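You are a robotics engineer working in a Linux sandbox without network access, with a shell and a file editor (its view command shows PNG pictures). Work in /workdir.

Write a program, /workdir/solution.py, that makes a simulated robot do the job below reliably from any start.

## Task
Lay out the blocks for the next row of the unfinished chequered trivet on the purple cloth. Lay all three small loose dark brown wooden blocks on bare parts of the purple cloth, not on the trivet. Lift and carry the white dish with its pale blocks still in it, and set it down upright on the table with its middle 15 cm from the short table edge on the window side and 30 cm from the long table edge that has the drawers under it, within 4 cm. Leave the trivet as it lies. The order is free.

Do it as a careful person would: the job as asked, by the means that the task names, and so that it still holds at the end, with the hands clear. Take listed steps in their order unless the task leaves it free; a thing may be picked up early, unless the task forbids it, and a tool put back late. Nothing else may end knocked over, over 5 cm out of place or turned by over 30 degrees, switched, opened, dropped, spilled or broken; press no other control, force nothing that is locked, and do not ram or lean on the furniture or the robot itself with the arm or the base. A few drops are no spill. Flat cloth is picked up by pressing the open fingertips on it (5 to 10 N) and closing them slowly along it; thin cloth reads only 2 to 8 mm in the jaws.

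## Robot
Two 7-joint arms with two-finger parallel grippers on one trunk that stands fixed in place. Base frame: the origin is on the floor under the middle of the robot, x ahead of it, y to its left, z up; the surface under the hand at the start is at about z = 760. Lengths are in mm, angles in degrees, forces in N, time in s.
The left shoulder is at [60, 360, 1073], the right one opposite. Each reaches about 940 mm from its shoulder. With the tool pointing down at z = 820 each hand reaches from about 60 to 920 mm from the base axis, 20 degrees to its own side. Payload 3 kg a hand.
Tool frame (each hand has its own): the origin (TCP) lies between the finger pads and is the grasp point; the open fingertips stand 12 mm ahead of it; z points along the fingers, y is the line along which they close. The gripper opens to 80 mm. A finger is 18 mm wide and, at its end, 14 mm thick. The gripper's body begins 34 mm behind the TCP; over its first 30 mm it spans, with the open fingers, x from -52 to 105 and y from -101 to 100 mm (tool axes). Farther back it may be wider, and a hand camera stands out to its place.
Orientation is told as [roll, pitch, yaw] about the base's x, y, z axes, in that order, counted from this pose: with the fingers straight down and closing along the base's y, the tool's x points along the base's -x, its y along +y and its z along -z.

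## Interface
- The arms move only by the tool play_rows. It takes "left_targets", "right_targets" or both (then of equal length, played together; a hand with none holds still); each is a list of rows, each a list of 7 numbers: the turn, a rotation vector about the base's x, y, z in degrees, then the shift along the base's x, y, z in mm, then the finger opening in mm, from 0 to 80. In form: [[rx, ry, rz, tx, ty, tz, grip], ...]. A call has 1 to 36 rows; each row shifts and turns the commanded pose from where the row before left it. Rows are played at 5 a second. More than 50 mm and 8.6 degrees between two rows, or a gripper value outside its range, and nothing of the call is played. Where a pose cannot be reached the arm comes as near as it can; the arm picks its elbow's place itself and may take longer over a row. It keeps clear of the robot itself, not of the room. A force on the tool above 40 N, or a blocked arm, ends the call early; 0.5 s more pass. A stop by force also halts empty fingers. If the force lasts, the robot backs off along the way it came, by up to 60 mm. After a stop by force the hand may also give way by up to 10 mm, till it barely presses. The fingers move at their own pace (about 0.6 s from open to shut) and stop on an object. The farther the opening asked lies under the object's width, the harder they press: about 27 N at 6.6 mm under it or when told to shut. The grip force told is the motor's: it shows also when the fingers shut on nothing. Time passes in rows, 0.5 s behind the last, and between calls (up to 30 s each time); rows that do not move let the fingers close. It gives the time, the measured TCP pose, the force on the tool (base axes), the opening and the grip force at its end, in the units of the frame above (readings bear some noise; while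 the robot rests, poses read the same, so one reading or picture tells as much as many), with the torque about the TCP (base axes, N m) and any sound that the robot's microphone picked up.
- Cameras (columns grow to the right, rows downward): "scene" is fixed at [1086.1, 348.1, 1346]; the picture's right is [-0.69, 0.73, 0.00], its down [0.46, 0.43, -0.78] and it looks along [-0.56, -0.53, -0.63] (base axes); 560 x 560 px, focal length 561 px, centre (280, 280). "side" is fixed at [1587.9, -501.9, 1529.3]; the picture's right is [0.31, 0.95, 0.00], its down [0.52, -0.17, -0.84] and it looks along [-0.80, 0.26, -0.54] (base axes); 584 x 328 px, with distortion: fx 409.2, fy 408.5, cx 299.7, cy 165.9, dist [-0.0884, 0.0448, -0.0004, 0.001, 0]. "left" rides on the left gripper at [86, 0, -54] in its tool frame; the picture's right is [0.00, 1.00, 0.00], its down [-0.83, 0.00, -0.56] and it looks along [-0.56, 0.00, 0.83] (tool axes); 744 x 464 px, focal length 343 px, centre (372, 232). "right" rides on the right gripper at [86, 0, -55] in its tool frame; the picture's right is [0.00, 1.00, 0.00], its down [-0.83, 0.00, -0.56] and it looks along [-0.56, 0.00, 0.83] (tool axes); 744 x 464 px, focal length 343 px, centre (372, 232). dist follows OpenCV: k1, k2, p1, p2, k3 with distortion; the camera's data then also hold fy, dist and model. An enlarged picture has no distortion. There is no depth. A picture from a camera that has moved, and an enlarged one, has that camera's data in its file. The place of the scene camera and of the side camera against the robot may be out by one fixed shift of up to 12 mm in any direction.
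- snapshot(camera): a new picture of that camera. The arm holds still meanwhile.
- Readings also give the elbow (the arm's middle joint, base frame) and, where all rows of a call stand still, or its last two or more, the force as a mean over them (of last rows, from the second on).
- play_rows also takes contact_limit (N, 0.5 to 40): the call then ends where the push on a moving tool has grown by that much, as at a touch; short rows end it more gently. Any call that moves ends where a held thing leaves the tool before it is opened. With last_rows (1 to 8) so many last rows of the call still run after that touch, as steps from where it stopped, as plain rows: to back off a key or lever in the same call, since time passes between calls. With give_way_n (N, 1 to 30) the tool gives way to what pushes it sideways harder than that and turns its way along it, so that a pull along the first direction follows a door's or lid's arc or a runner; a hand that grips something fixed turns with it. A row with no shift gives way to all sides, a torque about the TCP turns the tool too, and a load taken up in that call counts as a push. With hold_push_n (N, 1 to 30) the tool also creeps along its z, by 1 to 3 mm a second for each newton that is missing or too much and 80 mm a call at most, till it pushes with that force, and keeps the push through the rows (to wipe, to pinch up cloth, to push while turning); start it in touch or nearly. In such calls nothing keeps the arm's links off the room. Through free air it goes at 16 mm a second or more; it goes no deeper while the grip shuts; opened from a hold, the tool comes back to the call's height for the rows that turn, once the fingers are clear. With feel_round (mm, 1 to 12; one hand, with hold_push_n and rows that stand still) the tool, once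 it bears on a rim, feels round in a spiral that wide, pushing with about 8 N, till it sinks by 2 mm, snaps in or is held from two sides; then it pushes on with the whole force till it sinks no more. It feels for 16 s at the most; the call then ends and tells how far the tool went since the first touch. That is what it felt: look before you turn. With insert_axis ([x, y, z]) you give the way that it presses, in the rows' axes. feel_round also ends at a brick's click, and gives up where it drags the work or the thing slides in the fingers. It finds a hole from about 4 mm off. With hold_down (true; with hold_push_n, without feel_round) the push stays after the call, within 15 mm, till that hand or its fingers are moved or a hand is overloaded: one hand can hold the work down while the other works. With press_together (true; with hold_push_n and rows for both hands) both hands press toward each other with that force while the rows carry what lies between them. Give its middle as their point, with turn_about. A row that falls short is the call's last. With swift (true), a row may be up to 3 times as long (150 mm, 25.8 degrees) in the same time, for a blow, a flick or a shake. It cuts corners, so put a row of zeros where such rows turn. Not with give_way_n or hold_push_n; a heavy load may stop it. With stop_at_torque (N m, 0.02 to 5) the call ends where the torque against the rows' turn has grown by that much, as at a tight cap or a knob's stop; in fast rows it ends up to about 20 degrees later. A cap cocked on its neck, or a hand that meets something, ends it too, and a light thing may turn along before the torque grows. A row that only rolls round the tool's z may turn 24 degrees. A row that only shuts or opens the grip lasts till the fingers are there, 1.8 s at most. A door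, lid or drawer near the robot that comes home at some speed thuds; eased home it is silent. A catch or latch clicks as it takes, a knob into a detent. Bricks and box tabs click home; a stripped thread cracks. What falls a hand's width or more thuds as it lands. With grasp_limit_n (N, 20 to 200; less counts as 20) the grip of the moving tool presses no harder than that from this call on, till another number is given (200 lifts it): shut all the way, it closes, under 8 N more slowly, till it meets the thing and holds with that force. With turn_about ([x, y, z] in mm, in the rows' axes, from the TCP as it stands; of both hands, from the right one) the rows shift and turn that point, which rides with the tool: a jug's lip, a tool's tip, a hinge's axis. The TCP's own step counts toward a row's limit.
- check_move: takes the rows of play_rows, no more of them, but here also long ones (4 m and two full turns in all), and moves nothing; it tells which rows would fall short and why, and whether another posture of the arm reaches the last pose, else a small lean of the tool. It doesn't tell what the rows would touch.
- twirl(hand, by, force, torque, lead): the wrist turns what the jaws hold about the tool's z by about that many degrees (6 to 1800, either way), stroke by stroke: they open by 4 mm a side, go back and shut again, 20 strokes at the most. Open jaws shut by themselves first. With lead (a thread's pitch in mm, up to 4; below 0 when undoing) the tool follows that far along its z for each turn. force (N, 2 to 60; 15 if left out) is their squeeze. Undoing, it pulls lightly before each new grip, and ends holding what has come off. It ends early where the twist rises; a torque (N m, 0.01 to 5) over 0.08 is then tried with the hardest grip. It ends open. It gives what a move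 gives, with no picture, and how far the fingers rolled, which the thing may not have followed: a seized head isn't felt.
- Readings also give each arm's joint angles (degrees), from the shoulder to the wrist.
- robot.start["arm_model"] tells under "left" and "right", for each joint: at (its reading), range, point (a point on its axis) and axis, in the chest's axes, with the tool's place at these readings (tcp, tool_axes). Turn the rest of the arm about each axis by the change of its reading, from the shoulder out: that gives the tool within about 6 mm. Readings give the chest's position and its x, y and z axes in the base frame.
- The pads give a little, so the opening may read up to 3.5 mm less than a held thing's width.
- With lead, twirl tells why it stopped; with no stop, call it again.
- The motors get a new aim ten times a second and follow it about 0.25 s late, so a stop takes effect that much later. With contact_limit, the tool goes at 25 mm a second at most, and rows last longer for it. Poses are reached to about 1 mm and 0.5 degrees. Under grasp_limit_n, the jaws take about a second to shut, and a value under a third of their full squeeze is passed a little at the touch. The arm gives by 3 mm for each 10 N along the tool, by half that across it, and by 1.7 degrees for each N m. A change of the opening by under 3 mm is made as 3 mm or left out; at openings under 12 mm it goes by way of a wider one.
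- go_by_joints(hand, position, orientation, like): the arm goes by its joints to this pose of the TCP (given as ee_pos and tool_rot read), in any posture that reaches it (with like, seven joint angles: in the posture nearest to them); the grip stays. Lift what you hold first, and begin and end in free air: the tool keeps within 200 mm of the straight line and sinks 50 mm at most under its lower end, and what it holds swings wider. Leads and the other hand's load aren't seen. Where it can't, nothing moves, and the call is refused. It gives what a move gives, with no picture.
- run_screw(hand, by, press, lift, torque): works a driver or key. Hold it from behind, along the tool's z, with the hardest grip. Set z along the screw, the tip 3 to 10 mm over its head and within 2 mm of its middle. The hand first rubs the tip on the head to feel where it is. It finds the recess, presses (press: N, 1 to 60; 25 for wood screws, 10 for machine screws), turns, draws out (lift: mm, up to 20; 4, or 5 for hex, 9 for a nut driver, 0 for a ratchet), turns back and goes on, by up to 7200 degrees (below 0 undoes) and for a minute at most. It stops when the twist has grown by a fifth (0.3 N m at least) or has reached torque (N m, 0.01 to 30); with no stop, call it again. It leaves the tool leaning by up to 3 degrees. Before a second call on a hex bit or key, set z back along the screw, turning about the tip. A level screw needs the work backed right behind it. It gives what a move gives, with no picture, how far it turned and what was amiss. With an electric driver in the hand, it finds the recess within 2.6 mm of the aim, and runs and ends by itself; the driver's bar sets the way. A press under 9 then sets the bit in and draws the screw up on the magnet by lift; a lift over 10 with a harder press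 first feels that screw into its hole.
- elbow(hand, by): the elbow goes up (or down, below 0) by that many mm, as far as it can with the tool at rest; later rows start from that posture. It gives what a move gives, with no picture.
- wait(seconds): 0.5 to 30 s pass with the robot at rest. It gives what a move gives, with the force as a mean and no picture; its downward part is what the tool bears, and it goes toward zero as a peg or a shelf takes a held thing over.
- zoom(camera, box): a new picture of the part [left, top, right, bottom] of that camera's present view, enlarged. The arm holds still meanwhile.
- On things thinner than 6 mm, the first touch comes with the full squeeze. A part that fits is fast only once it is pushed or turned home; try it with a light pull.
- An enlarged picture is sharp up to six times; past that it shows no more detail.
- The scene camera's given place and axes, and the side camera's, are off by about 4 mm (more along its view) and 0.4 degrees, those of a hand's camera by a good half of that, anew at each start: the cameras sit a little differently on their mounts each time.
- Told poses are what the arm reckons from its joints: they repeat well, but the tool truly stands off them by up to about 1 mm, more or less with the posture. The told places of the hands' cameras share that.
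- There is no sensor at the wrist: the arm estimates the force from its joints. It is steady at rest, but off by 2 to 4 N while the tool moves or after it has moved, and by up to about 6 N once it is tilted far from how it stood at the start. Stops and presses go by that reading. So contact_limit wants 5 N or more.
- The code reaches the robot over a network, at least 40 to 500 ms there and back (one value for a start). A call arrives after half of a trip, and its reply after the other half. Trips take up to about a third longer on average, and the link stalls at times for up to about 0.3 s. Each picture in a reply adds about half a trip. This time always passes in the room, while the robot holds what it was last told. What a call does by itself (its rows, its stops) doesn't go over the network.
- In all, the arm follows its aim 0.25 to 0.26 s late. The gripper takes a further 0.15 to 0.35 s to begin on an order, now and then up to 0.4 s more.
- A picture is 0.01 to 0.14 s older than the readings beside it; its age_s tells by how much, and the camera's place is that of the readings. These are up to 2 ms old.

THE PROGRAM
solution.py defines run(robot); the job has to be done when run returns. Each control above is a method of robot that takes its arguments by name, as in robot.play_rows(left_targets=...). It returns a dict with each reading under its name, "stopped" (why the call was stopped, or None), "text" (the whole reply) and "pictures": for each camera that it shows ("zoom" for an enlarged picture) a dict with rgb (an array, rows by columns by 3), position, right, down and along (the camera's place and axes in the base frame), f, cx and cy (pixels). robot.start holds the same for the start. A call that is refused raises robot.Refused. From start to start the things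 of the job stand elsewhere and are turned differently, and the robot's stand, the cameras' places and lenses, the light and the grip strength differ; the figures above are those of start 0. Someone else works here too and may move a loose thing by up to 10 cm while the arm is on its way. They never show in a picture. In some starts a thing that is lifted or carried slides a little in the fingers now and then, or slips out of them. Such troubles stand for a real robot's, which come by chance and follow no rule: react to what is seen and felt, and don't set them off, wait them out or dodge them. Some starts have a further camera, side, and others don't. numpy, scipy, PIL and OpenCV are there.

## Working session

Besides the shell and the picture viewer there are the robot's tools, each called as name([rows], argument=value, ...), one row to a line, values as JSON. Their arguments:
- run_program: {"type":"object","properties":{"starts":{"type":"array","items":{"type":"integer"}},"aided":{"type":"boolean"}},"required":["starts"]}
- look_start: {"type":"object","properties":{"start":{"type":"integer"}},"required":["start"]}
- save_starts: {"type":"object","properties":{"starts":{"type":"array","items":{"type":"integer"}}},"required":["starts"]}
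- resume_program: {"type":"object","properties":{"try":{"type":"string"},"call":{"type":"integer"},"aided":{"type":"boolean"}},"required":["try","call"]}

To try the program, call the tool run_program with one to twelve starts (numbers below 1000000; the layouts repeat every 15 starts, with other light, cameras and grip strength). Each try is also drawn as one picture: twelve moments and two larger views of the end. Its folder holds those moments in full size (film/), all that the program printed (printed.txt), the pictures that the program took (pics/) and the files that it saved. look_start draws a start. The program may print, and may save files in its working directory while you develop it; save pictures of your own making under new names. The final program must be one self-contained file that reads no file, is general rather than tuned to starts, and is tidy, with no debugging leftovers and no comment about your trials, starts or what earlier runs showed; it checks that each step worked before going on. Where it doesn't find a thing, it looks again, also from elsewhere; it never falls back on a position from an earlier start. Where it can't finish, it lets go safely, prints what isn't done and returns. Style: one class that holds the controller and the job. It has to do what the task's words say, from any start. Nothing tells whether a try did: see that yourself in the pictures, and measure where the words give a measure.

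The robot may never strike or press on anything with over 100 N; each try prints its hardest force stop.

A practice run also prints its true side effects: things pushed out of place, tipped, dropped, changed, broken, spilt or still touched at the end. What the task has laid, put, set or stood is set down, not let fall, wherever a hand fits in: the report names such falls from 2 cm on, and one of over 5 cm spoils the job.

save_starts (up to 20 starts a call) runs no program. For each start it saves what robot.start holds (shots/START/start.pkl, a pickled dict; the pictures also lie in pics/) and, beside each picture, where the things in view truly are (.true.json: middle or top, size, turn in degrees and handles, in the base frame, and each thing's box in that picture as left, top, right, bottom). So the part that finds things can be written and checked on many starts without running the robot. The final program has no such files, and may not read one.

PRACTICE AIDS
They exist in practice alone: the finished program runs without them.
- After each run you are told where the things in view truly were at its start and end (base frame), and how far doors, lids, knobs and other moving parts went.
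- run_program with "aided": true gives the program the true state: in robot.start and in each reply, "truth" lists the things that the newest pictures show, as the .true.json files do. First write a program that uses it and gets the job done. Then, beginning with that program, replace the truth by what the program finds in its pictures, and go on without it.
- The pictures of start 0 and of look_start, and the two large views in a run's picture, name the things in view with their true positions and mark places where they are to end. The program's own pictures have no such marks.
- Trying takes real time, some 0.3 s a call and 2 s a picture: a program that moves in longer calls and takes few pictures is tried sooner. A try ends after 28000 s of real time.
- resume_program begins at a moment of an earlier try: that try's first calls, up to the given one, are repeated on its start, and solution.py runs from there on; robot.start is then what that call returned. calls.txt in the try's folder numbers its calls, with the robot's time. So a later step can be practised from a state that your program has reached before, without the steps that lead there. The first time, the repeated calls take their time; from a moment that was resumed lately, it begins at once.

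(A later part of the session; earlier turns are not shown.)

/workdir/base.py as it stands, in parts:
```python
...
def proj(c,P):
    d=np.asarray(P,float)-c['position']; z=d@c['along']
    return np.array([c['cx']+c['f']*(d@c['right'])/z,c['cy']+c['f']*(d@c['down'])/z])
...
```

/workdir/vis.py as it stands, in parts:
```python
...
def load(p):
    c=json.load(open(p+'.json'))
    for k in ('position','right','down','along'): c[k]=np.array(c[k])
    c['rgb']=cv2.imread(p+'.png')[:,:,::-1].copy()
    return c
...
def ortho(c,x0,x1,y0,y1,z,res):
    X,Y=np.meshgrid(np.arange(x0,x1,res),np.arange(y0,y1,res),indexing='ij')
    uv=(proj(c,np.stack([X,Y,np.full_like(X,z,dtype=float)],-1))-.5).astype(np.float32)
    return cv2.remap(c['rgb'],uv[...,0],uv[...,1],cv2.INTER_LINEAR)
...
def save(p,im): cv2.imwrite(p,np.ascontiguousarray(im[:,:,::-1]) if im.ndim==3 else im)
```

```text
truly, at the start (base frame, mm): dark wooden block middle [704.0, 263.0, 764.0], turned 174.0 degrees; microfibre cloth middle [850.0, 55.0, 761.0], its own corners [[910.0, 165.0, 762.0], [727.0, 89.0, 762.0], [789.0, -57.0, 762.0], [974.0, 24.0, 762.0]], 100% lying open; dark wooden block middle [675.0, 222.0, 764.0], turned -132.0 degrees; dark wooden block middle [646.0, 73.0, 764.0], turned 28.0 degrees; white dish middle [750.0, -320.0, 772.0], turned 180.0 degrees; bamboo mat top [1300.0, -111.0, 760.0], turned 180.0 degrees; line spool middle [686.0, -169.0, 771.0], turned 180.0 degrees; threading needle middle [690.0, -43.0, 761.0], turned -80.0 degrees; spool line middle [745.0, -183.0, 764.0]; pale wooden block middle [717.0, -297.0, 768.0], turned -33.0 degrees; pale wooden block middle [748.0, -294.0, 776.0], turned 7.0 degrees; pale wooden block middle [740.0, -297.0, 768.0], turned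 -69.0 degrees; pale wooden block middle [753.0, -288.0, 768.0], turned -68.0 degrees; pale wooden block middle [741.0, -318.0, 776.0], turned 32.0 degrees; pale wooden block middle [736.0, -326.0, 768.0], turned -69.0 degrees; pale wooden block middle [761.0, -326.0, 776.0], turned 14.0 degrees
truly, at the end (base frame, mm): dark wooden block middle [704.0, 263.0, 764.0], turned 174.0 degrees; microfibre cloth middle [850.0, 55.0, 761.0], its own corners [[910.0, 165.0, 762.0], [727.0, 89.0, 762.0], [789.0, -57.0, 762.0], [974.0, 24.0, 762.0]], 100% lying open; dark wooden block middle [675.0, 222.0, 764.0], turned -132.0 degrees; dark wooden block middle [646.0, 73.0, 764.0], turned 28.0 degrees; white dish middle [750.0, -320.0, 772.0], turned 180.0 degrees; working line middle [732.0, 32.0, 762.0]; outer strung block middle [779.0, 48.0, 766.0], turned -48.0 degrees; block pair middle [787.0, 83.0, 767.0], turned to -0.1 degrees (shut 0.0, open 16.0); inner strung block middle [801.0, 61.0, 766.0], turned -62.0 degrees; threading needle middle [690.0, -43.0, 761.0], turned -80.0 degrees; block pair middle [810.0, 95.0, 767.0], turned to -0.1 degrees (shut 0.0, open 16.0); block pair middle [811.0, 38.0, 766.0], turned to -0.1 degrees (shut 0.0, open 16.0); block pair middle [822.0, 73.0, 766.0], turned to -0.1 degrees (shut 0.0, open 16.0); block pair middle [832.0, 107.0, 767.0], turned to -1.5 degrees (shut 0.0, open 16.0); block pair middle [834.0, 50.0, 766.0], turned to -0.1 degrees (shut 0.0, open 16.0); block pair middle [823.0, 15.0, 766.0], turned to -0.1 degrees (shut 0.0, open 16.0)
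truly, parts that move: block pair turns from 0 (shut) to 16 (open) degrees: -0.1 at the start, -0.1 to -0.1 on the way, -0.1 at the end; block pair turns from 0 (shut) to 16 (open) degrees: -0.1 at the start, -0.1 to -0.1 on the way, -0.1 at the end; block pair turns from 0 (shut) to 16 (open) degrees: -1.5 at the start, -1.5 to -1.5 on the way, -1.5 at the end; block pair turns from 0 (shut) to 16 (open) degrees: 0 at the start, 0 to 0 on the way, 0 at the end; block pair turns from 0 (shut) to 16 (open) degrees: 0.1 at the start, 0.1 to 0.1 on the way, 0.1 at the end; block pair turns from 0 (shut) to 16 (open) degrees: -0.1 at the start, -0.1 to -0.1 on the way, -0.1 at the end; block pair turns from 0 (shut) to 16 (open) degrees: -0.1 at the start, -0.1 to -0.1 on the way, -0.1 at the end; block pair turns from 0 (shut) to 16 (open) degrees: -0.1 at the start, -0.1 to -0.1 on the way, -0.1 at the end
right aim [ 500 -450 1000] at [499.7, -449.7, 999.4] [0.2, 0.0, 0.0] F [1.9, -0.9, 0.9] M [0.02, 0.24, 0.1] w 80.1 0.1 []
left aim [668.9 300.  975.6] at [668.5, 300.3, 975.9] [-0.2, 23.9, 0.0] F [-1.6, 1.4, 0.0] M [-0.05, 0.05, 0.1] w 80.1 0.1 []
left aim [688.9  60.  975.6] at [687.7, 59.8, 976.9] [0.3, 24.1, 0.3] F [-0.7, 1.4, 0.3] M [0.02, 0.16, 0.01] w 80.1 0.1 []
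left aim [777.  140.  976.8] at [777.3, 140.4, 976.0] [0.1, 0.3, -0.2] F [-2.8, 0.7, 0.4] M [-0.1, -0.22, -0.14] w 80.1 0.0 []
left aim [746.5 256.6 850.6] at [746.8, 256.1, 850.5] [-0.1, 17.7, -8.3] F [-0.3, 0.0, 2.2] M [0.12, 0.03, -0.14] w 80.1 0.0 []
left aim [726.  210.6 845.6] at [726.2, 210.2, 845.6] [0.0, 23.9, -12.9] F [-1.1, 1.0, 0.1] M [-0.02, 0.0, 0.03] w 80.1 0.1 []
left aim [ 500  450 1000] at [500.8, 450.2, 999.5] [-0.2, -0.1, -0.3] F [-1.0, 0.6, -0.3] M [-0.01, -0.16, 0.03] w 80.1 0.0 []
right aim [ 766.1 -420.   979.5] at [765.0, -420.8, 980.8] [-0.2, 17.8, 0.1] F [0.0, -0.8, -0.4] M [-0.13, -0.06, 0.15] w 80.1 0.0 []
right aim [ 688.9 -130.   975.6] at [689.3, -128.6, 974.1] [0.0, 24.2, -0.3] F [0.0, -1.6, -0.5] M [0.04, -0.02, -0.04] w 80.1 0.1 []
right aim [ 757.  -100.   976.8] at [756.8, -101.9, 976.9] [-0.1, 0.2, 0.5] F [-0.4, -2.2, -0.4] M [-0.03, -0.06, 0.11] w 80.1 0.0 []
right aim [772.6  21.9 877.3] at [773.3, 22.1, 877.2] [0.3, -6.1, 22.7] F [0.8, -0.9, -0.5] M [0.02, 0.03, 0.07] w 80.1 0.0 []
right aim [664.7  86.8 857.6] at [664.2, 87.3, 857.4] [-0.3, 5.8, 36.7] F [1.5, -1.3, 0.0] M [0.04, 0.12, 0.03] w 80.1 0.0 []
[665.0, 88.1, 862.5] [-0.3, 5.7, 36.7]
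[665.0, 88.0, 856.9] [-0.3, 5.8, 36.7]
[664.7, 88.0, 862.1] [-0.3, 5.7, 36.7]
[664.9, 87.9, 857.6] [-0.3, 5.8, 36.7]
[664.9, 88.2, 861.8] [-0.3, 5.7, 36.7]
[664.8, 88.3, 857.4] [-0.3, 5.8, 36.7]
[664.8, 87.8, 861.8] [-0.3, 5.7, 36.7]
[664.8, 87.9, 857.0] [-0.3, 5.8, 36.7]
[664.9, 88.0, 862.1] [-0.3, 5.7, 36.7]
[664.8, 87.7, 857.1] [-0.3, 5.8, 36.7]
[664.7, 87.9, 862.0] [-0.3, 5.8, 36.7]
[665.0, 87.9, 857.1] [-0.3, 5.8, 36.7]

start 8: the program ran to its end; ended at 32 s after 34 calls; force stops 0; side effects: none; picture: runs/007_start8/film.png
truly, at the start (base frame, mm): dark wooden block middle [719.0, -71.0, 764.0], turned -136.0 degrees; microfibre cloth middle [900.0, -95.0, 761.0], its own corners [[960.0, 15.0, 762.0], [777.0, -61.0, 762.0], [839.0, -207.0, 762.0], [1024.0, -126.0, 762.0]], 100% lying open; dark wooden block middle [821.0, 29.0, 764.0], turned -146.0 degrees; dark wooden block middle [641.0, -176.0, 764.0], turned -67.0 degrees; white dish middle [800.0, -470.0, 772.0], turned 180.0 degrees; bamboo mat top [1350.0, -261.0, 760.0], turned 180.0 degrees; line spool middle [736.0, -319.0, 771.0], turned 180.0 degrees; pale wooden block middle [766.0, -447.0, 768.0], turned -33.0 degrees; spool line middle [795.0, -333.0, 764.0]; threading needle middle [740.0, -193.0, 761.0], turned -80.0 degrees; pale wooden block middle [797.0, -444.0, 776.0], turned 7.0 degrees; pale wooden block middle [790.0, -447.0, 768.0], turned -69.0 degrees; pale wooden block middle [790.0, -468.0, 776.0], turned 32.0 degrees; pale wooden block middle [803.0, -438.0, 768.0], turned -68.0 degrees; pale wooden block middle [786.0, -476.0, 768.0], turned -69.0 degrees; rubber stamp middle [665.0, -600.0, 797.0], turned 180.0 degrees
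truly, at the end (base frame, mm): dark wooden block middle [719.0, -71.0, 764.0], turned -136.0 degrees; microfibre cloth middle [900.0, -95.0, 761.0], its own corners [[960.0, 15.0, 762.0], [777.0, -61.0, 762.0], [839.0, -207.0, 762.0], [1024.0, -126.0, 762.0]], 100% lying open; dark wooden block middle [821.0, 29.0, 764.0], turned -146.0 degrees; dark wooden block middle [641.0, -176.0, 764.0], turned -67.0 degrees; white dish middle [800.0, -470.0, 772.0], turned 180.0 degrees; bamboo mat top [1350.0, -261.0, 760.0], turned 180.0 degrees; threading needle middle [740.0, -193.0, 761.0], turned -80.0 degrees; working line middle [782.0, -118.0, 762.0]; outer strung block middle [828.0, -102.0, 766.0], turned -48.0 degrees; line spool middle [736.0, -319.0, 771.0], turned 180.0 degrees; block pair middle [837.0, -67.0, 767.0], turned to -0.1 degrees (shut 0.0, open 16.0); inner strung block middle [851.0, -89.0, 766.0], turned -62.0 degrees; block pair middle [861.0, -112.0, 766.0], turned to -0.1 degrees (shut 0.0, open 16.0); block pair middle [873.0, -135.0, 766.0], turned to -0.1 degrees (shut 0.0, open 16.0); block pair middle [886.0, -158.0, 767.0], turned to -0.1 degrees (shut 0.0, open 16.0); line tail middle [886.0, -188.0, 764.0]
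truly, parts that move: block pair turns from 0 (shut) to 16 (open) degrees: -0.1 at the start, -0.1 to -0.1 on the way, -0.1 at the end; block pair turns from 0 (shut) to 16 (open) degrees: -0.1 at the start, -0.1 to -0.1 on the way, -0.1 at the end; block pair turns from 0 (shut) to 16 (open) degrees: -1.5 at the start, -1.5 to -1.5 on the way, -1.5 at the end; block pair turns from 0 (shut) to 16 (open) degrees: -0.1 at the start, -0.1 to -0.1 on the way, -0.1 at the end; block pair turns from 0 (shut) to 16 (open) degrees: 0 at the start, 0 to 0 on the way, 0 at the end; block pair turns from 0 (shut) to 16 (open) degrees: -0.8 at the start, -0.8 to -0.8 on the way, -0.8 at the end; block pair turns from 0 (shut) to 16 (open) degrees: -0.1 at the start, -0.1 to -0.1 on the way, -0.1 at the end; block pair turns from 0 (shut) to 16 (open) degrees: 0.1 at the start, 0.1 to 0.1 on the way, 0.1 at the end
right aim [ 500 -450 1000] at [499.9, -450.1, 1000.0] [0.1, -0.1, -0.1] F [0.4, 0.8, 0.6] M [-0.1, 0.3, 0.08] w 79.9 0.1 []
left aim [668.9 300.  975.6] at [668.7, 300.0, 976.4] [0.0, 23.9, -0.1] F [0.7, 0.4, 1.1] M [0.06, 0.12, 0.0] w 79.9 0.1 []
left aim [688.9  60.  975.6] at [688.8, 60.1, 974.9] [0.1, 23.9, 0.0] F [-0.7, 2.0, 0.8] M [-0.01, 0.09, 0.09] w 79.9 0.0 []
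left aim [777.  140.  976.8] at [777.0, 139.8, 977.4] [-0.2, 0.4, 0.1] F [-1.2, 0.0, 0.4] M [-0.09, -0.12, -0.22] w 79.9 0.1 []
left aim [813.6  32.2 860. ] at [813.9, 32.1, 859.4] [0.1, -12.1, -23.6] F [-0.7, 1.0, 0.7] M [0.04, 0.1, -0.03] w 79.9 0.1 []
left aim [ 500  450 1000] at [499.4, 449.2, 999.4] [-0.1, -0.5, 0.1] F [-0.6, 0.2, 0.8] M [0.07, -0.12, -0.08] w 79.9 0.1 []
right aim [ 766.1 -420.   979.5] at [766.0, -420.1, 979.3] [0.0, 18.0, 0.2] F [0.3, -0.1, 0.6] M [0.1, 0.03, -0.05] w 79.9 0.1 []
right aim [ 688.9 -130.   975.6] at [689.0, -129.6, 975.3] [-0.2, 23.7, -0.1] F [0.4, -1.2, 1.7] M [0.15, -0.17, -0.18] w 79.9 0.1 []
right aim [ 757.  -100.   976.8] at [757.1, -99.9, 977.1] [0.1, 0.2, 0.2] F [-0.3, -1.2, 0.2] M [0.0, -0.03, 0.06] w 79.9 0.0 []
right aim [ 822.6 -128.1  877.3] at [823.2, -128.8, 877.7] [0.0, -5.8, 22.8] F [0.1, 0.6, 1.2] M [-0.13, 0.12, 0.1] w 79.9 0.0 []
right aim [740.2 -61.7 857.6] at [740.1, -62.5, 857.7] [-0.2, 5.8, 23.8] F [1.9, 0.3, 1.0] M [-0.04, 0.19, 0.0] w 79.9 0.0 []
right aim [ 690.8 -160.2  845.6] at [690.2, -158.5, 846.1] [0.4, 23.8, 17.8] F [0.0, 1.0, 0.5] M [0.14, 0.11, -0.14] w 79.9 0.0 []
[690.9, -159.3, 849.8] [0.4, 23.9, 17.8]
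[691.1, -159.3, 846.0] [0.4, 23.9, 17.8]
[690.9, -159.3, 850.3] [0.4, 23.9, 17.8]
[691.1, -159.2, 845.5] [0.4, 23.9, 17.8]
[691.1, -159.4, 850.8] [0.4, 23.9, 17.8]
[691.2, -159.4, 845.6] [0.4, 23.9, 17.8]
[690.9, -159.7, 850.8] [0.4, 23.9, 17.8]
[691.2, -159.6, 845.6] [0.4, 23.9, 17.8]
[690.9, -159.9, 850.6] [0.4, 23.9, 17.8]
[691.0, -159.5, 845.3] [0.4, 23.9, 17.8]
[691.1, -159.6, 850.4] [0.4, 23.9, 17.8]
[690.9, -159.6, 845.9] [0.4, 23.9, 17.8]
```

```bash
cd /workdir; cat > data.py <<'E'
import glob,json,os
from vis import *
def views(run):
    log=json.load(open(run+'/log.json'))
    fs=sorted(f[:-4] for f in glob.glob(run+'/pics/*.png') if '/000_' not in f)
    out=[]
    for (tag,h,truth),f in zip(log,fs):
        c=load(f); c['tag']=tag; c['hand']=h; c['truth']=truth; c['file']=f
        c['blocks']=[t for t in truth if t['name']=='dark wooden block']
        out.append(c)
    return out
E
cat > t1.py <<'E'
from data import *
rows=[]
for s in (1,4,6,8):
    V=views(f'runs/007_start{s}')
    c=V[1]
    o=ortho(c,560,900,-150,300,765,.8).astype(np.float32)
    o=cv2.GaussianBlur(o,(0,0),1)
    R,G,B=o[...,0]+1,o[...,1]+1,o[...,2]+1
    d=np.clip(R-(G+B)/2,0,255)
    m=cv2.medianBlur(d.astype(np.uint8),75).astype(np.float32)+1
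    sat=d/R
    ms=cv2.medianBlur((sat*255).astype(np.uint8),75)/255+.01
    f=lambda a: np.repeat(np.clip(a*200,0,255).astype(np.uint8)[...,None],3,2)
    rows.append(np.hstack([np.clip(o*1.5,0,255).astype(np.uint8),f(d/m),f(sat/ms)]))
save('v/a.png',np.vstack(rows))
E
python3 t1.py
```

```text
(no output)
```

View /workdir/v/a.png

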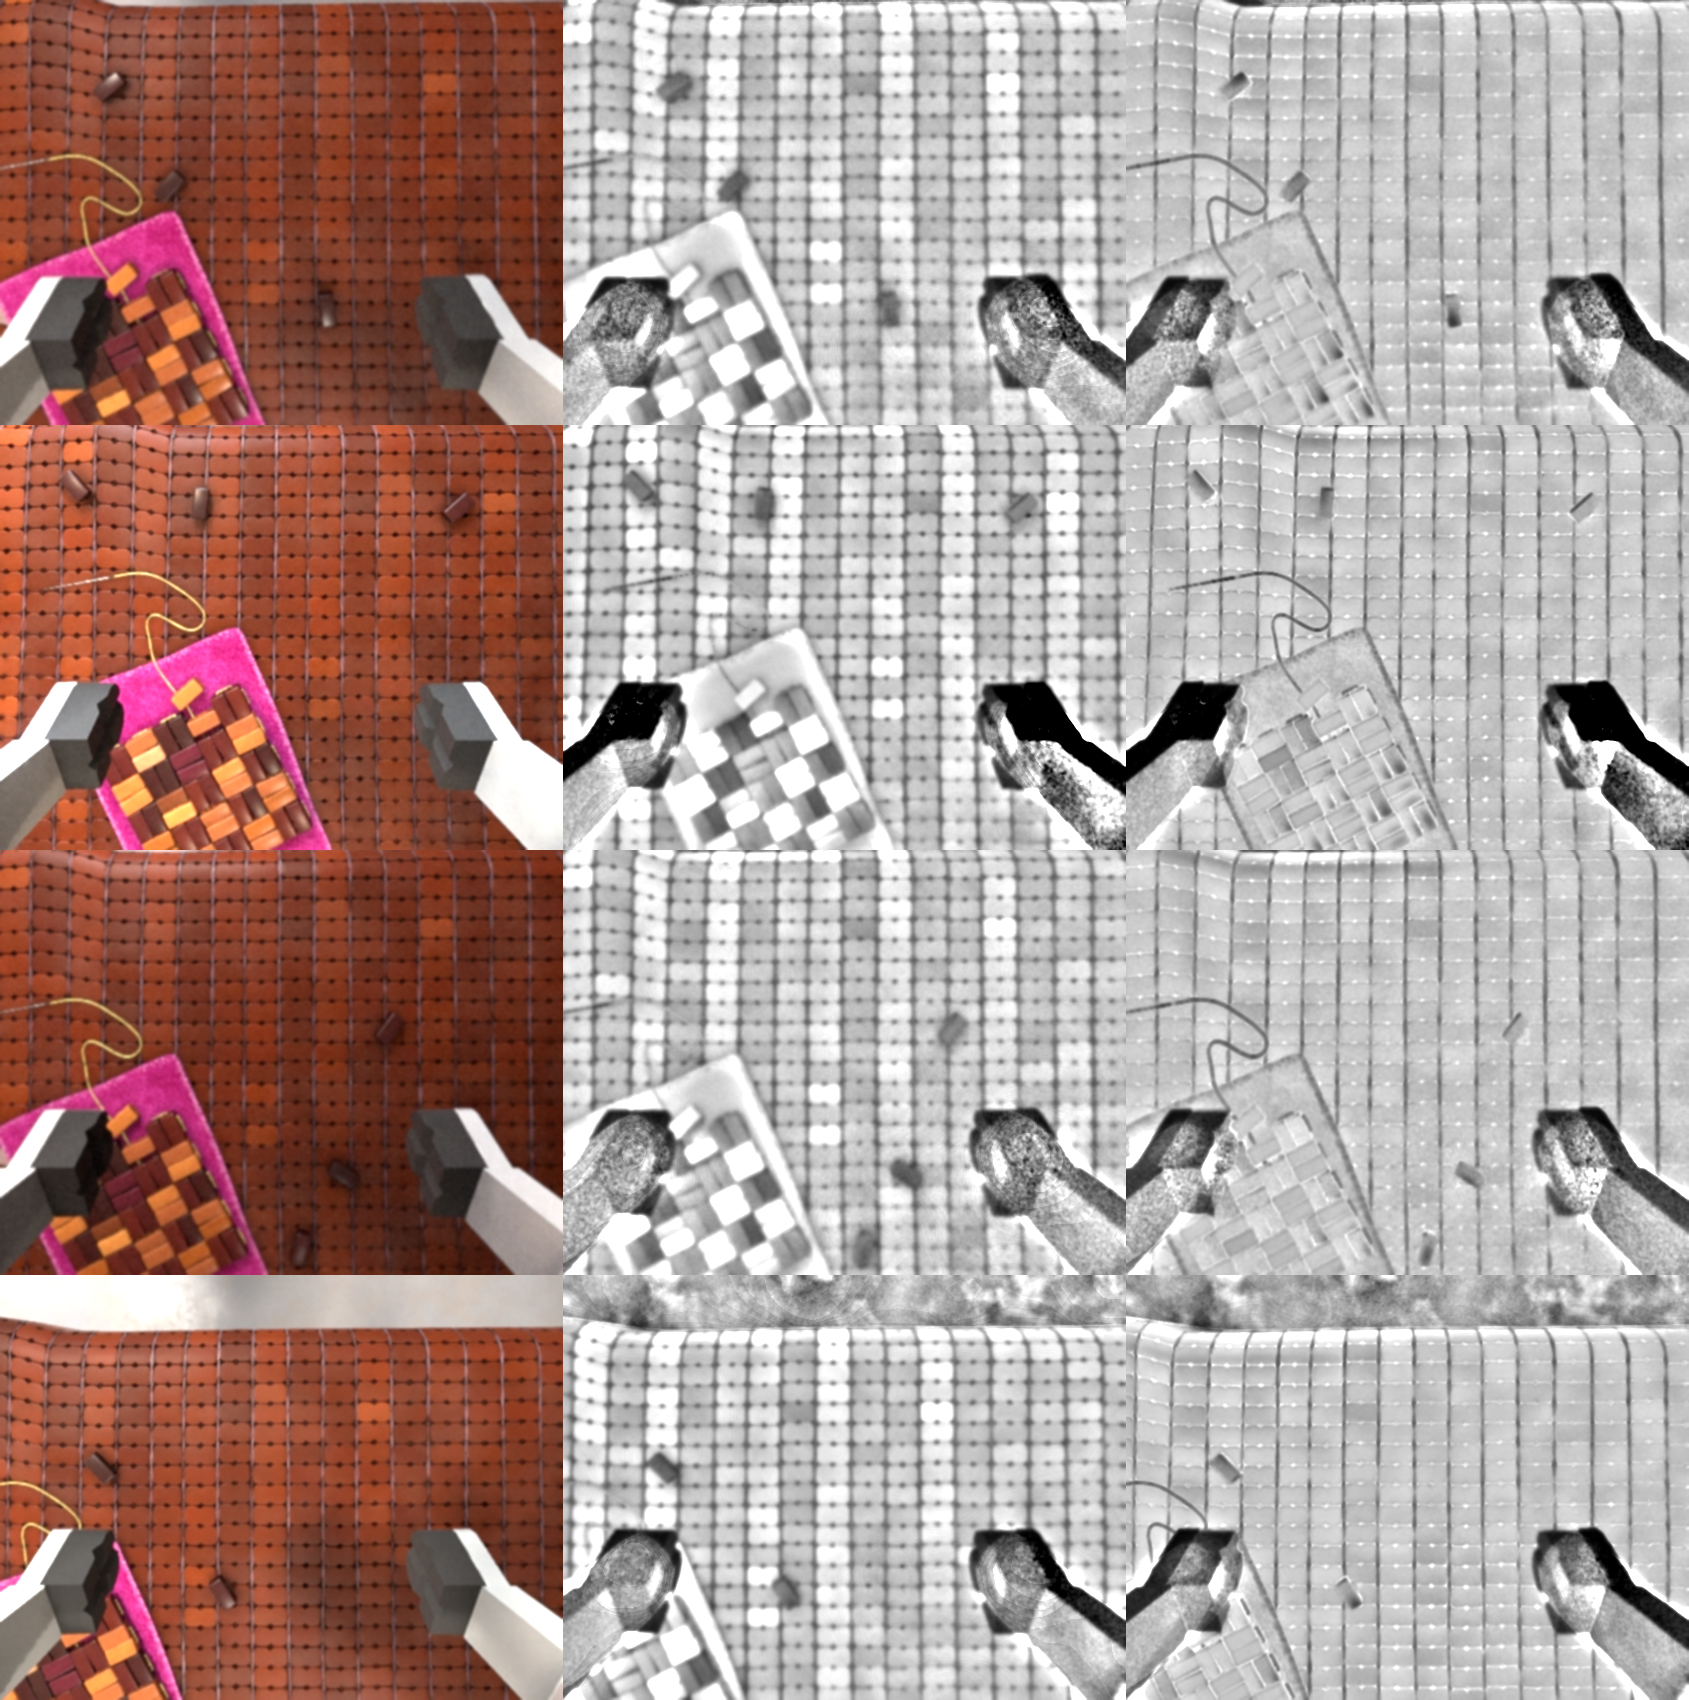

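```bash
cd /workdir; cat > t2.py <<'E'
from data import *
import sys
runs=sorted(glob.glob('runs/007_start*'))
ALL=[c for r in runs for c in views(r)]
def feat(o,a,gamma):
    o=(o.astype(np.float32)/255)**gamma*255
    return o[...,0]*a[0]+o[...,1]*a[1]+o[...,2]*a[2]
K=cv2.getStructuringElement(cv2.MORPH_ELLIPSE,(7,7))
pre=[]
for c in ALL:
    cl=[t for t in json.load(open(glob.glob(os.path.dirname(os.path.dirname(c['file']))+'/log.json')[0]))[0][2] if 'cloth' in t['name']][0]
    cx,cy=cl['centre'][:2]
    x0,y0=cx-270,cy-150
    o=ortho(c,x0,x0+380,y0,y0+560,765,1)
    X,Y=np.meshgrid(np.arange(x0,x0+380),np.arange(y0,y0+560),indexing='ij')
    uv=proj(c,np.stack([X,Y,X*0+765],-1))
    ok=(uv[...,0]>5)&(uv[...,0]<739)&(uv[...,1]>5)&(uv[...,1]<310)
    m=np.zeros(ok.shape,np.uint8); cv2.fillPoly(m,[np.int32([[p[1]-y0,p[0]-x0] for p in cl['corners']])],1)
    ok&=cv2.dilate(m,np.ones((15,15)))==0
    ok&=np.hypot(X-(cx-164),Y-(cy-224))>100
    ok=cv2.erode(ok.astype(np.uint8),np.ones((9,9)))>0
    bl=[]
    bg=ok.copy()
    for t in c['blocks']:
        D=np.hypot(X-t['centre'][0],Y-t['centre'][1]); bg&=D>24
        if (ok[D<8]).all() and (D<8).any(): bl.append(D<6)
    pre.append((o,ok,bg,bl,c))
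for gamma in (1,2.2):
  for a in ((1,-.5,-.5),(1,0,-1),(1,-1,0),(1,1,-2),(1,2,-3),(0,1,-1),(1,.5,-1.5)):
    P=[];N=[]
    for o,ok,bg,bl,c in pre:
        if bg.sum()<2000: continue
        d=cv2.GaussianBlur(feat(o,a,gamma),(0,0),.8)
        d=cv2.morphologyEx(d,cv2.MORPH_CLOSE,K)
        s=100/np.median(d[ok]); d8=np.clip(d*s,0,255).astype(np.uint8); d8[~ok]=np.where(np.random.rand((~ok).sum())<.5,0,255)
        m=cv2.medianBlur(d8,61).astype(np.float32)+.5
        r=cv2.GaussianBlur(d*s/m,(0,0),2.5)
        P+=[r[b].min() for b in bl]; N.append(r[bg].min())
    P=np.sort(P);N=np.sort(N)
    print(gamma,a,len(P),'pos',P[[len(P)//2,-10,-3,-1]].round(2),'neg',N[[0,1,3,10,len(N)//2]].round(2))
E
python3 t2.py
```

```text
1 (1, -0.5, -0.5) 98 pos [0.55 0.64 0.68 0.7 ] neg [0.58 0.6  0.61 0.64 0.71]
1 (1, 0, -1) 98 pos [0.53 0.61 0.65 0.67] neg [0.56 0.58 0.6  0.63 0.7 ]
1 (1, -1, 0) 98 pos [0.59 0.68 0.72 0.75] neg [0.61 0.62 0.62 0.66 0.72]
1 (1, 1, -2) 98 pos [0.48 0.55 0.59 0.62] neg [0.52 0.53 0.56 0.62 0.68]
1 (1, 2, -3) 98 pos [0.45 0.53 0.56 0.59] neg [0.48 0.5  0.54 0.59 0.67]
1 (0, 1, -1) 98 pos [0.28 0.4  0.45 0.46] neg [-0.    0.18  0.23  0.48  0.6 ]
1 (1, 0.5, -1.5) 98 pos [0.5  0.57 0.61 0.65] neg [0.37 0.53 0.55 0.61 0.69]
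2.2 (1, -0.5, -0.5) 98 pos [0.39 0.49 0.53 0.57] neg [0.24 0.43 0.46 0.52 0.58]
2.2 (1, 0, -1) 98 pos [0.38 0.47 0.52 0.56] neg [0.43 0.43 0.48 0.52 0.57]
2.2 (1, -1, 0) 98 pos [0.4  0.5  0.54 0.58] neg [0.21 0.22 0.28 0.52 0.58]
2.2 (1, 1, -2) 98 pos [0.36 0.45 0.5  0.55] neg [0.32 0.42 0.44 0.5  0.56]
2.2 (1, 2, -3) 98 pos [0.35 0.44 0.49 0.54] neg [0.42 0.43 0.44 0.5  0.55]
2.2 (0, 1, -1) 98 pos [0.22 0.38 0.43 0.47] neg [-0.05 -0.02  0.02  0.39  0.49]
2.2 (1, 0.5, -1.5) 98 pos [0.38 0.46 0.51 0.56] neg [0.43 0.43 0.47 0.51 0.57]
```

```bash
cd /workdir; sed -i '/^for gamma in/,$d' t2.py; cp t2.py prep.py; cat >> t2.py <<'E'
def norm(d,ok,k=61):
    s=100/np.median(d[ok]); d8=np.clip(d*s,0,255).astype(np.uint8); d8[~ok]=np.where(np.random.rand((~ok).sum())<.5,0,255)
    return d*s/(cv2.medianBlur(d8,k).astype(np.float32)+.5)
items=[];pos=[]
for o,ok,bg,bl,c in pre:
    if bg.sum()<2000: continue
    d=cv2.GaussianBlur(feat(o,(1,2,-3),1),(0,0),.8)
    r0=norm(cv2.morphologyEx(d,cv2.MORPH_CLOSE,K),ok)
    r=cv2.GaussianBlur(r0,(0,0),2.5)
    h=cv2.GaussianBlur(feat(o,(0,1,-1),1),(0,0),1)/(cv2.GaussianBlur(feat(o,(1,0,-1),1),(0,0),1)+2)
    h=norm(h,ok)
    def crop(p):
        f=lambda a: np.repeat(np.clip(a*170,0,255).astype(np.uint8)[...,None],3,2)
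        return np.vstack([cv2.resize(cv2.getRectSubPix(im,(70,70),(float(p[1]),float(p[0]))),None,fx=2,fy=2) for im in (np.clip(o*1.6,0,255).astype(np.uint8),f(r0),f(h))])
    p=np.unravel_index(np.where(bg,r,9).argmin(),r.shape); items.append((r[p],c['file'],crop(p)))
    for b in bl:
        p=np.unravel_index(np.where(b,r,9).argmin(),r.shape); pos.append((-r[p],c['file'],crop(p)))
items.sort(key=lambda t:t[0]); pos.sort(key=lambda t:t[0])
print([(round(float(i[0]),2),i[1][9:]) for i in items[:10]])
save('v/a.png',np.vstack([np.hstack([i[2] for i in items[:10]]),np.hstack([i[2] for i in pos[:10]])]))
E
python3 t2.py
```

```text
[(0.48, 'start8/pics/008_left'), (0.5, 'start2/pics/022_right'), (0.54, 'start2/pics/006_left'), (0.55, 'start6/pics/021_right'), (0.56, 'start4/pics/017_right'), (0.58, 'start6/pics/019_right'), (0.58, 'start7/pics/019_right'), (0.58, 'start5/pics/017_right'), (0.59, 'start4/pics/003_left'), (0.59, 'start6/pics/023_right')]
```

View /workdir/v/a.png

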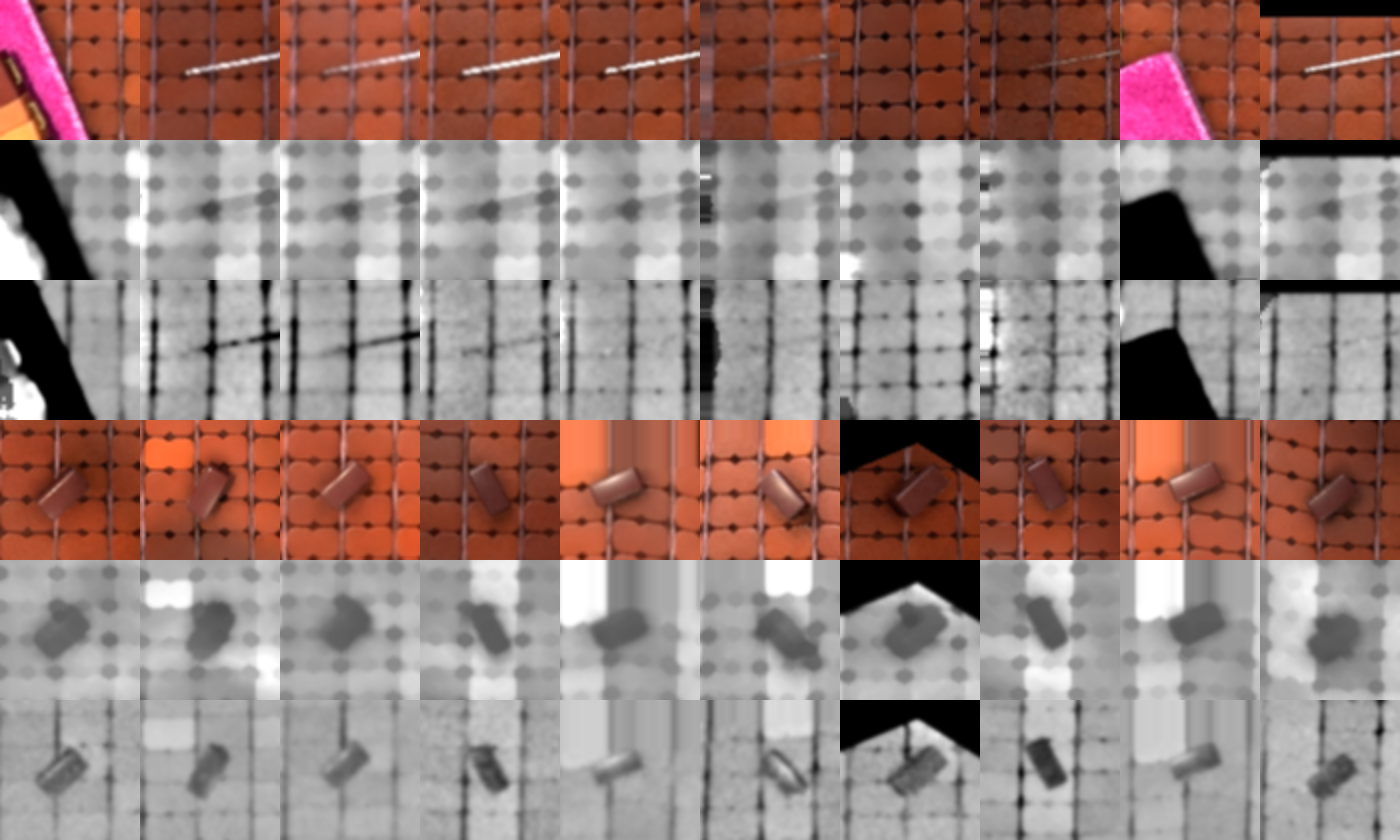

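```bash
cd /workdir; cat > t3.py <<'E'
exec(open('prep.py').read())
from scipy import ndimage as ndi
def rectk(l,w,a,res=1,shift=(0,0),n=None):
    n=n or int(np.hypot(l,w)/2/res+2)
    g=np.arange(-n,n+1)*res; X,Y=np.meshgrid(g,g,indexing='ij')
    c,s=np.cos(np.radians(a)),np.sin(np.radians(a))
    k=np.zeros(X.shape,bool)
    for t in np.linspace(-1,1,5):
        x,y=X-t*shift[0],Y-t*shift[1]
        k|=(abs(x*c+y*s)<=l/2)&(abs(-x*s+y*c)<=w/2)
    return k
def lmed(d,ok,k,lo,hi):
    d8=np.clip((d-lo)/(hi-lo)*255,0,255).astype(np.uint8)
    i,j=np.indices(d.shape); d8[~ok]=(((i+j)%2)*255)[~ok]
    return cv2.medianBlur(d8,k).astype(np.float32)/255*(hi-lo)+lo
def maps(o,ok,res=1,sig=.8):
    o=cv2.GaussianBlur(o.astype(np.float32),(0,0),sig/res)
    a=o[...,0]-(o[...,1]+o[...,2])/2; b=(o[...,1]-o[...,2])*.866
    amp=np.log(np.hypot(a,b)+2); hue=np.arctan2(b,a)
    k=int(61/res)|1
    return amp-lmed(amp,ok,k,1,6), hue-lmed(hue,ok,k,-.6,1)
if __name__=='__main__':
  PP=[];NN=[]
  for o,ok,bg,bl,c in pre:
    if bg.sum()<2000: continue
    A,H=maps(o,ok)
    res={}
    for w in (0,1,2,3,4):
        F=np.clip(A+w*H,-1.5,.3)
        Fs=cv2.GaussianBlur(F,(0,0),1)
        best=np.full(F.shape,9,np.float32)
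        for a in range(0,180,15):
            k=rectk(17,7,a).astype(np.uint8)
            best=np.minimum(best,cv2.dilate(Fs,k))
        best2=np.full(F.shape,9,np.float32)
        Fc=cv2.morphologyEx(F,cv2.MORPH_CLOSE,K)
        for a in range(0,180,15):
            k=rectk(24,12,a,n=20).astype(np.float32); r=rectk(34,22,a,n=20)-rectk(26,14,a,n=20).astype(np.float32)
            best2=np.minimum(best2,cv2.filter2D(Fc,-1,k/k.sum()-r/r.sum()))
        res[w]=(best,best2,(best+best2)/2)
    PP+=[[[r[b].min() for r in res[w]] for w in res] for b in bl]; NN.append([[r[bg].min() for r in res[w]] for w in res])
  PP=np.sort(PP,0);NN=np.sort(NN,0)
  for w in range(5):
    for j in range(3): print(w,j,'pos',PP[[len(PP)//2,-10,-3,-1],w,j].round(2),'neg',NN[[0,1,3,10,len(NN)//2],w,j].round(2))
E
python3 t3.py
```

```text
0 0 pos [-0.44 -0.35 -0.26 -0.24] neg [-0.3  -0.28 -0.27 -0.22 -0.19]
0 1 pos [-0.34 -0.27 -0.23 -0.2 ] neg [-0.38 -0.32 -0.28 -0.25 -0.22]
0 2 pos [-0.38 -0.31 -0.28 -0.22] neg [-0.31 -0.27 -0.24 -0.21 -0.19]
1 0 pos [-0.57 -0.44 -0.39 -0.31] neg [-0.32 -0.3  -0.29 -0.24 -0.2 ]
1 1 pos [-0.43 -0.33 -0.29 -0.24] neg [-0.31 -0.29 -0.29 -0.26 -0.23]
1 2 pos [-0.49 -0.39 -0.35 -0.28] neg [-0.28 -0.28 -0.24 -0.23 -0.2 ]
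2 0 pos [-0.65 -0.52 -0.44 -0.39] neg [-0.33 -0.32 -0.3  -0.26 -0.21]
2 1 pos [-0.5  -0.38 -0.34 -0.28] neg [-0.34 -0.33 -0.32 -0.29 -0.25]
2 2 pos [-0.58 -0.45 -0.39 -0.33] neg [-0.3  -0.28 -0.27 -0.25 -0.21]
3 0 pos [-0.73 -0.59 -0.49 -0.46] neg [-0.36 -0.36 -0.34 -0.28 -0.23]
3 1 pos [-0.57 -0.43 -0.38 -0.32] neg [-0.38 -0.37 -0.34 -0.32 -0.26]
3 2 pos [-0.65 -0.5  -0.45 -0.39] neg [-0.32 -0.32 -0.31 -0.28 -0.23]
4 0 pos [-0.81 -0.64 -0.54 -0.45] neg [-0.42 -0.4  -0.38 -0.32 -0.24]
4 1 pos [-0.64 -0.48 -0.43 -0.36] neg [-0.41 -0.41 -0.37 -0.34 -0.28]
4 2 pos [-0.72 -0.56 -0.5  -0.4 ] neg [-0.37 -0.35 -0.34 -0.29 -0.24]
```

```bash
cd /workdir; cat > t4.py <<'E'
exec(open('t3.py').read().split("if __name__")[0])
def fit(c,p,w,wa,ring,res=.5,close=0):
    x0,y0=p[0]-45,p[1]-45
    o=ortho(c,x0,x0+90,y0,y0+90,764,res)
    ok=o.sum(2)>0
    A,H=maps(o,ok,res,.5)
    F=np.clip(wa*A+w*H,-.8,.15)
    if close: F=cv2.morphologyEx(F,cv2.MORPH_CLOSE,cv2.getStructuringElement(cv2.MORPH_ELLIPSE,(close,close)))
    v=np.array([p[0],p[1],764])-c['position']; sh=v[:2]/-v[2]*3.2
    best=(9,)
    for a in range(0,180,4):
        k=rectk(24.5,12.5,a,res,sh,50); r=rectk(24.5+2*ring,12.5+2*ring,a,res,sh,50)&~k
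        ker=(k/k.sum()-r/r.sum()).astype(np.float32)
        S=cv2.matchTemplate(F[20:-20,20:-20],ker,cv2.TM_CCORR)
        i,j=np.unravel_index(S.argmin(),S.shape)
        if S[i,j]<best[0]: best=(S[i,j],x0+(i+70)*res,y0+(j+70)*res,a)
    return best
cases=[]
for c in ALL:
    for t in c['blocks']:
        uv=proj(c,t['centre']); d=np.linalg.norm(t['centre']-c['position'])
        if 60<uv[0]<684 and 50<uv[1]<295 and d<330: cases.append((c,t,d))
print(len(cases))
for w,wa,ring,close in ((3,1,3,0),(3,1,3,7),(4,.5,3,0),(4,0,3,0),(4,.5,3,7),(4,.5,5,7),(2,1,2,7)):
    E=[]
    for c,t,d in cases:
        s,x,y,a=fit(c,np.array(t['centre'][:2])+[2,-1],w,wa,ring,close=close)
        E.append((x-t['centre'][0],y-t['centre'][1],(a-t['yaw']+90)%180-90,d,s))
    E=np.array(E)
    for m in (E[:,3]<220,E[:,3]>=220):
        e=E[m]; print(w,wa,ring,close,m.sum(),'pos rms',e[:,:2].std(0).round(1),'mean',e[:,:2].mean(0).round(1),'max',np.hypot(e[:,0],e[:,1]).max().round(1),'ang',e[:,2].std().round(1),np.sort(abs(e[:,2]))[-3:],'score',e[:,4].max().round(2))
E
python3 t4.py
```

```text
66
3 1 3 0 36 pos rms [2.8 2.6] mean [-0.2  1.3] max 10.3 ang 27.3 [72. 85. 88.] score -0.36
3 1 3 0 30 pos rms [2.8 2.8] mean [-0.3  0.5] max 10.6 ang 21.9 [42. 44. 84.] score -0.34
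3 1 3 7 36 pos rms [3.4 2.8] mean [-0.1  1.4] max 12.1 ang 27.3 [52. 85. 88.] score -0.35
3 1 3 7 30 pos rms [2.9 2.7] mean [-0.3  0.5] max 10.6 ang 21.1 [42. 44. 84.] score -0.33
4 0.5 3 0 36 pos rms [1.9 2. ] mean [0.1 1.1] max 7.2 ang 7.3 [16. 24. 26.] score -0.29
4 0.5 3 0 30 pos rms [2.4 2.2] mean [0.1 0.6] max 5.7 ang 8.8 [16. 24. 25.] score -0.27
4 0 3 0 36 pos rms [2.1 1.8] mean [-0.2  0.6] max 6.4 ang 6.1 [14. 18. 24.] score -0.14
4 0 3 0 30 pos rms [2.8 1.8] mean [-0.1  0.1] max 5.2 ang 13.9 [12. 25. 69.] score -0.11
4 0.5 3 7 36 pos rms [2.  2.1] mean [0.1 1. ] max 7.2 ang 7.6 [18. 24. 26.] score -0.28
4 0.5 3 7 30 pos rms [2.5 2.3] mean [0.  0.5] max 5.7 ang 8.6 [16. 25. 28.] score -0.27
4 0.5 5 7 36 pos rms [2.  1.9] mean [0.1 1.1] max 6.7 ang 6.3 [12. 14. 28.] score -0.32
4 0.5 5 7 30 pos rms [2.4 2.2] mean [0.2 0.6] max 5.7 ang 9.4 [23. 25. 28.] score -0.3
2 1 2 7 36 pos rms [4.1 3.8] mean [-0.6  1.8] max 12.9 ang 36.9 [85. 87. 88.] score -0.3
2 1 2 7 30 pos rms [4.4 3.6] mean [-0.3  0.2] max 13.3 ang 36.9 [84. 85. 87.] score -0.27
```

```bash
cd /workdir; sed -i '/^for w,wa,ring,close/,$d' t4.py; cat > t5.py <<'E'
exec(open('t4.py').read())
ims=[]
for c,t,d in [k for k in cases if k[2]<220][:24]:
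    p=t['centre']; res=.35; x0,y0=p[0]-45,p[1]-45
    o=ortho(c,x0,x0+90,y0,y0+90,764,res); ok=o.sum(2)>0
    A,H=maps(o,ok,res,.4)
    f=lambda a: np.repeat(np.clip(a,0,255).astype(np.uint8)[...,None],3,2)
    g=np.clip(o*(110/np.median(o[...,0][ok])),0,255).astype(np.uint8)
    ims.append(np.vstack([x[58:-58,58:-58] for x in (g,f(170+A*150),f(170+H*600))]))
save('v/a.png',np.vstack([np.hstack(ims[:12]),np.hstack(ims[12:])]))
E
python3 t5.py
```

```text
66
```

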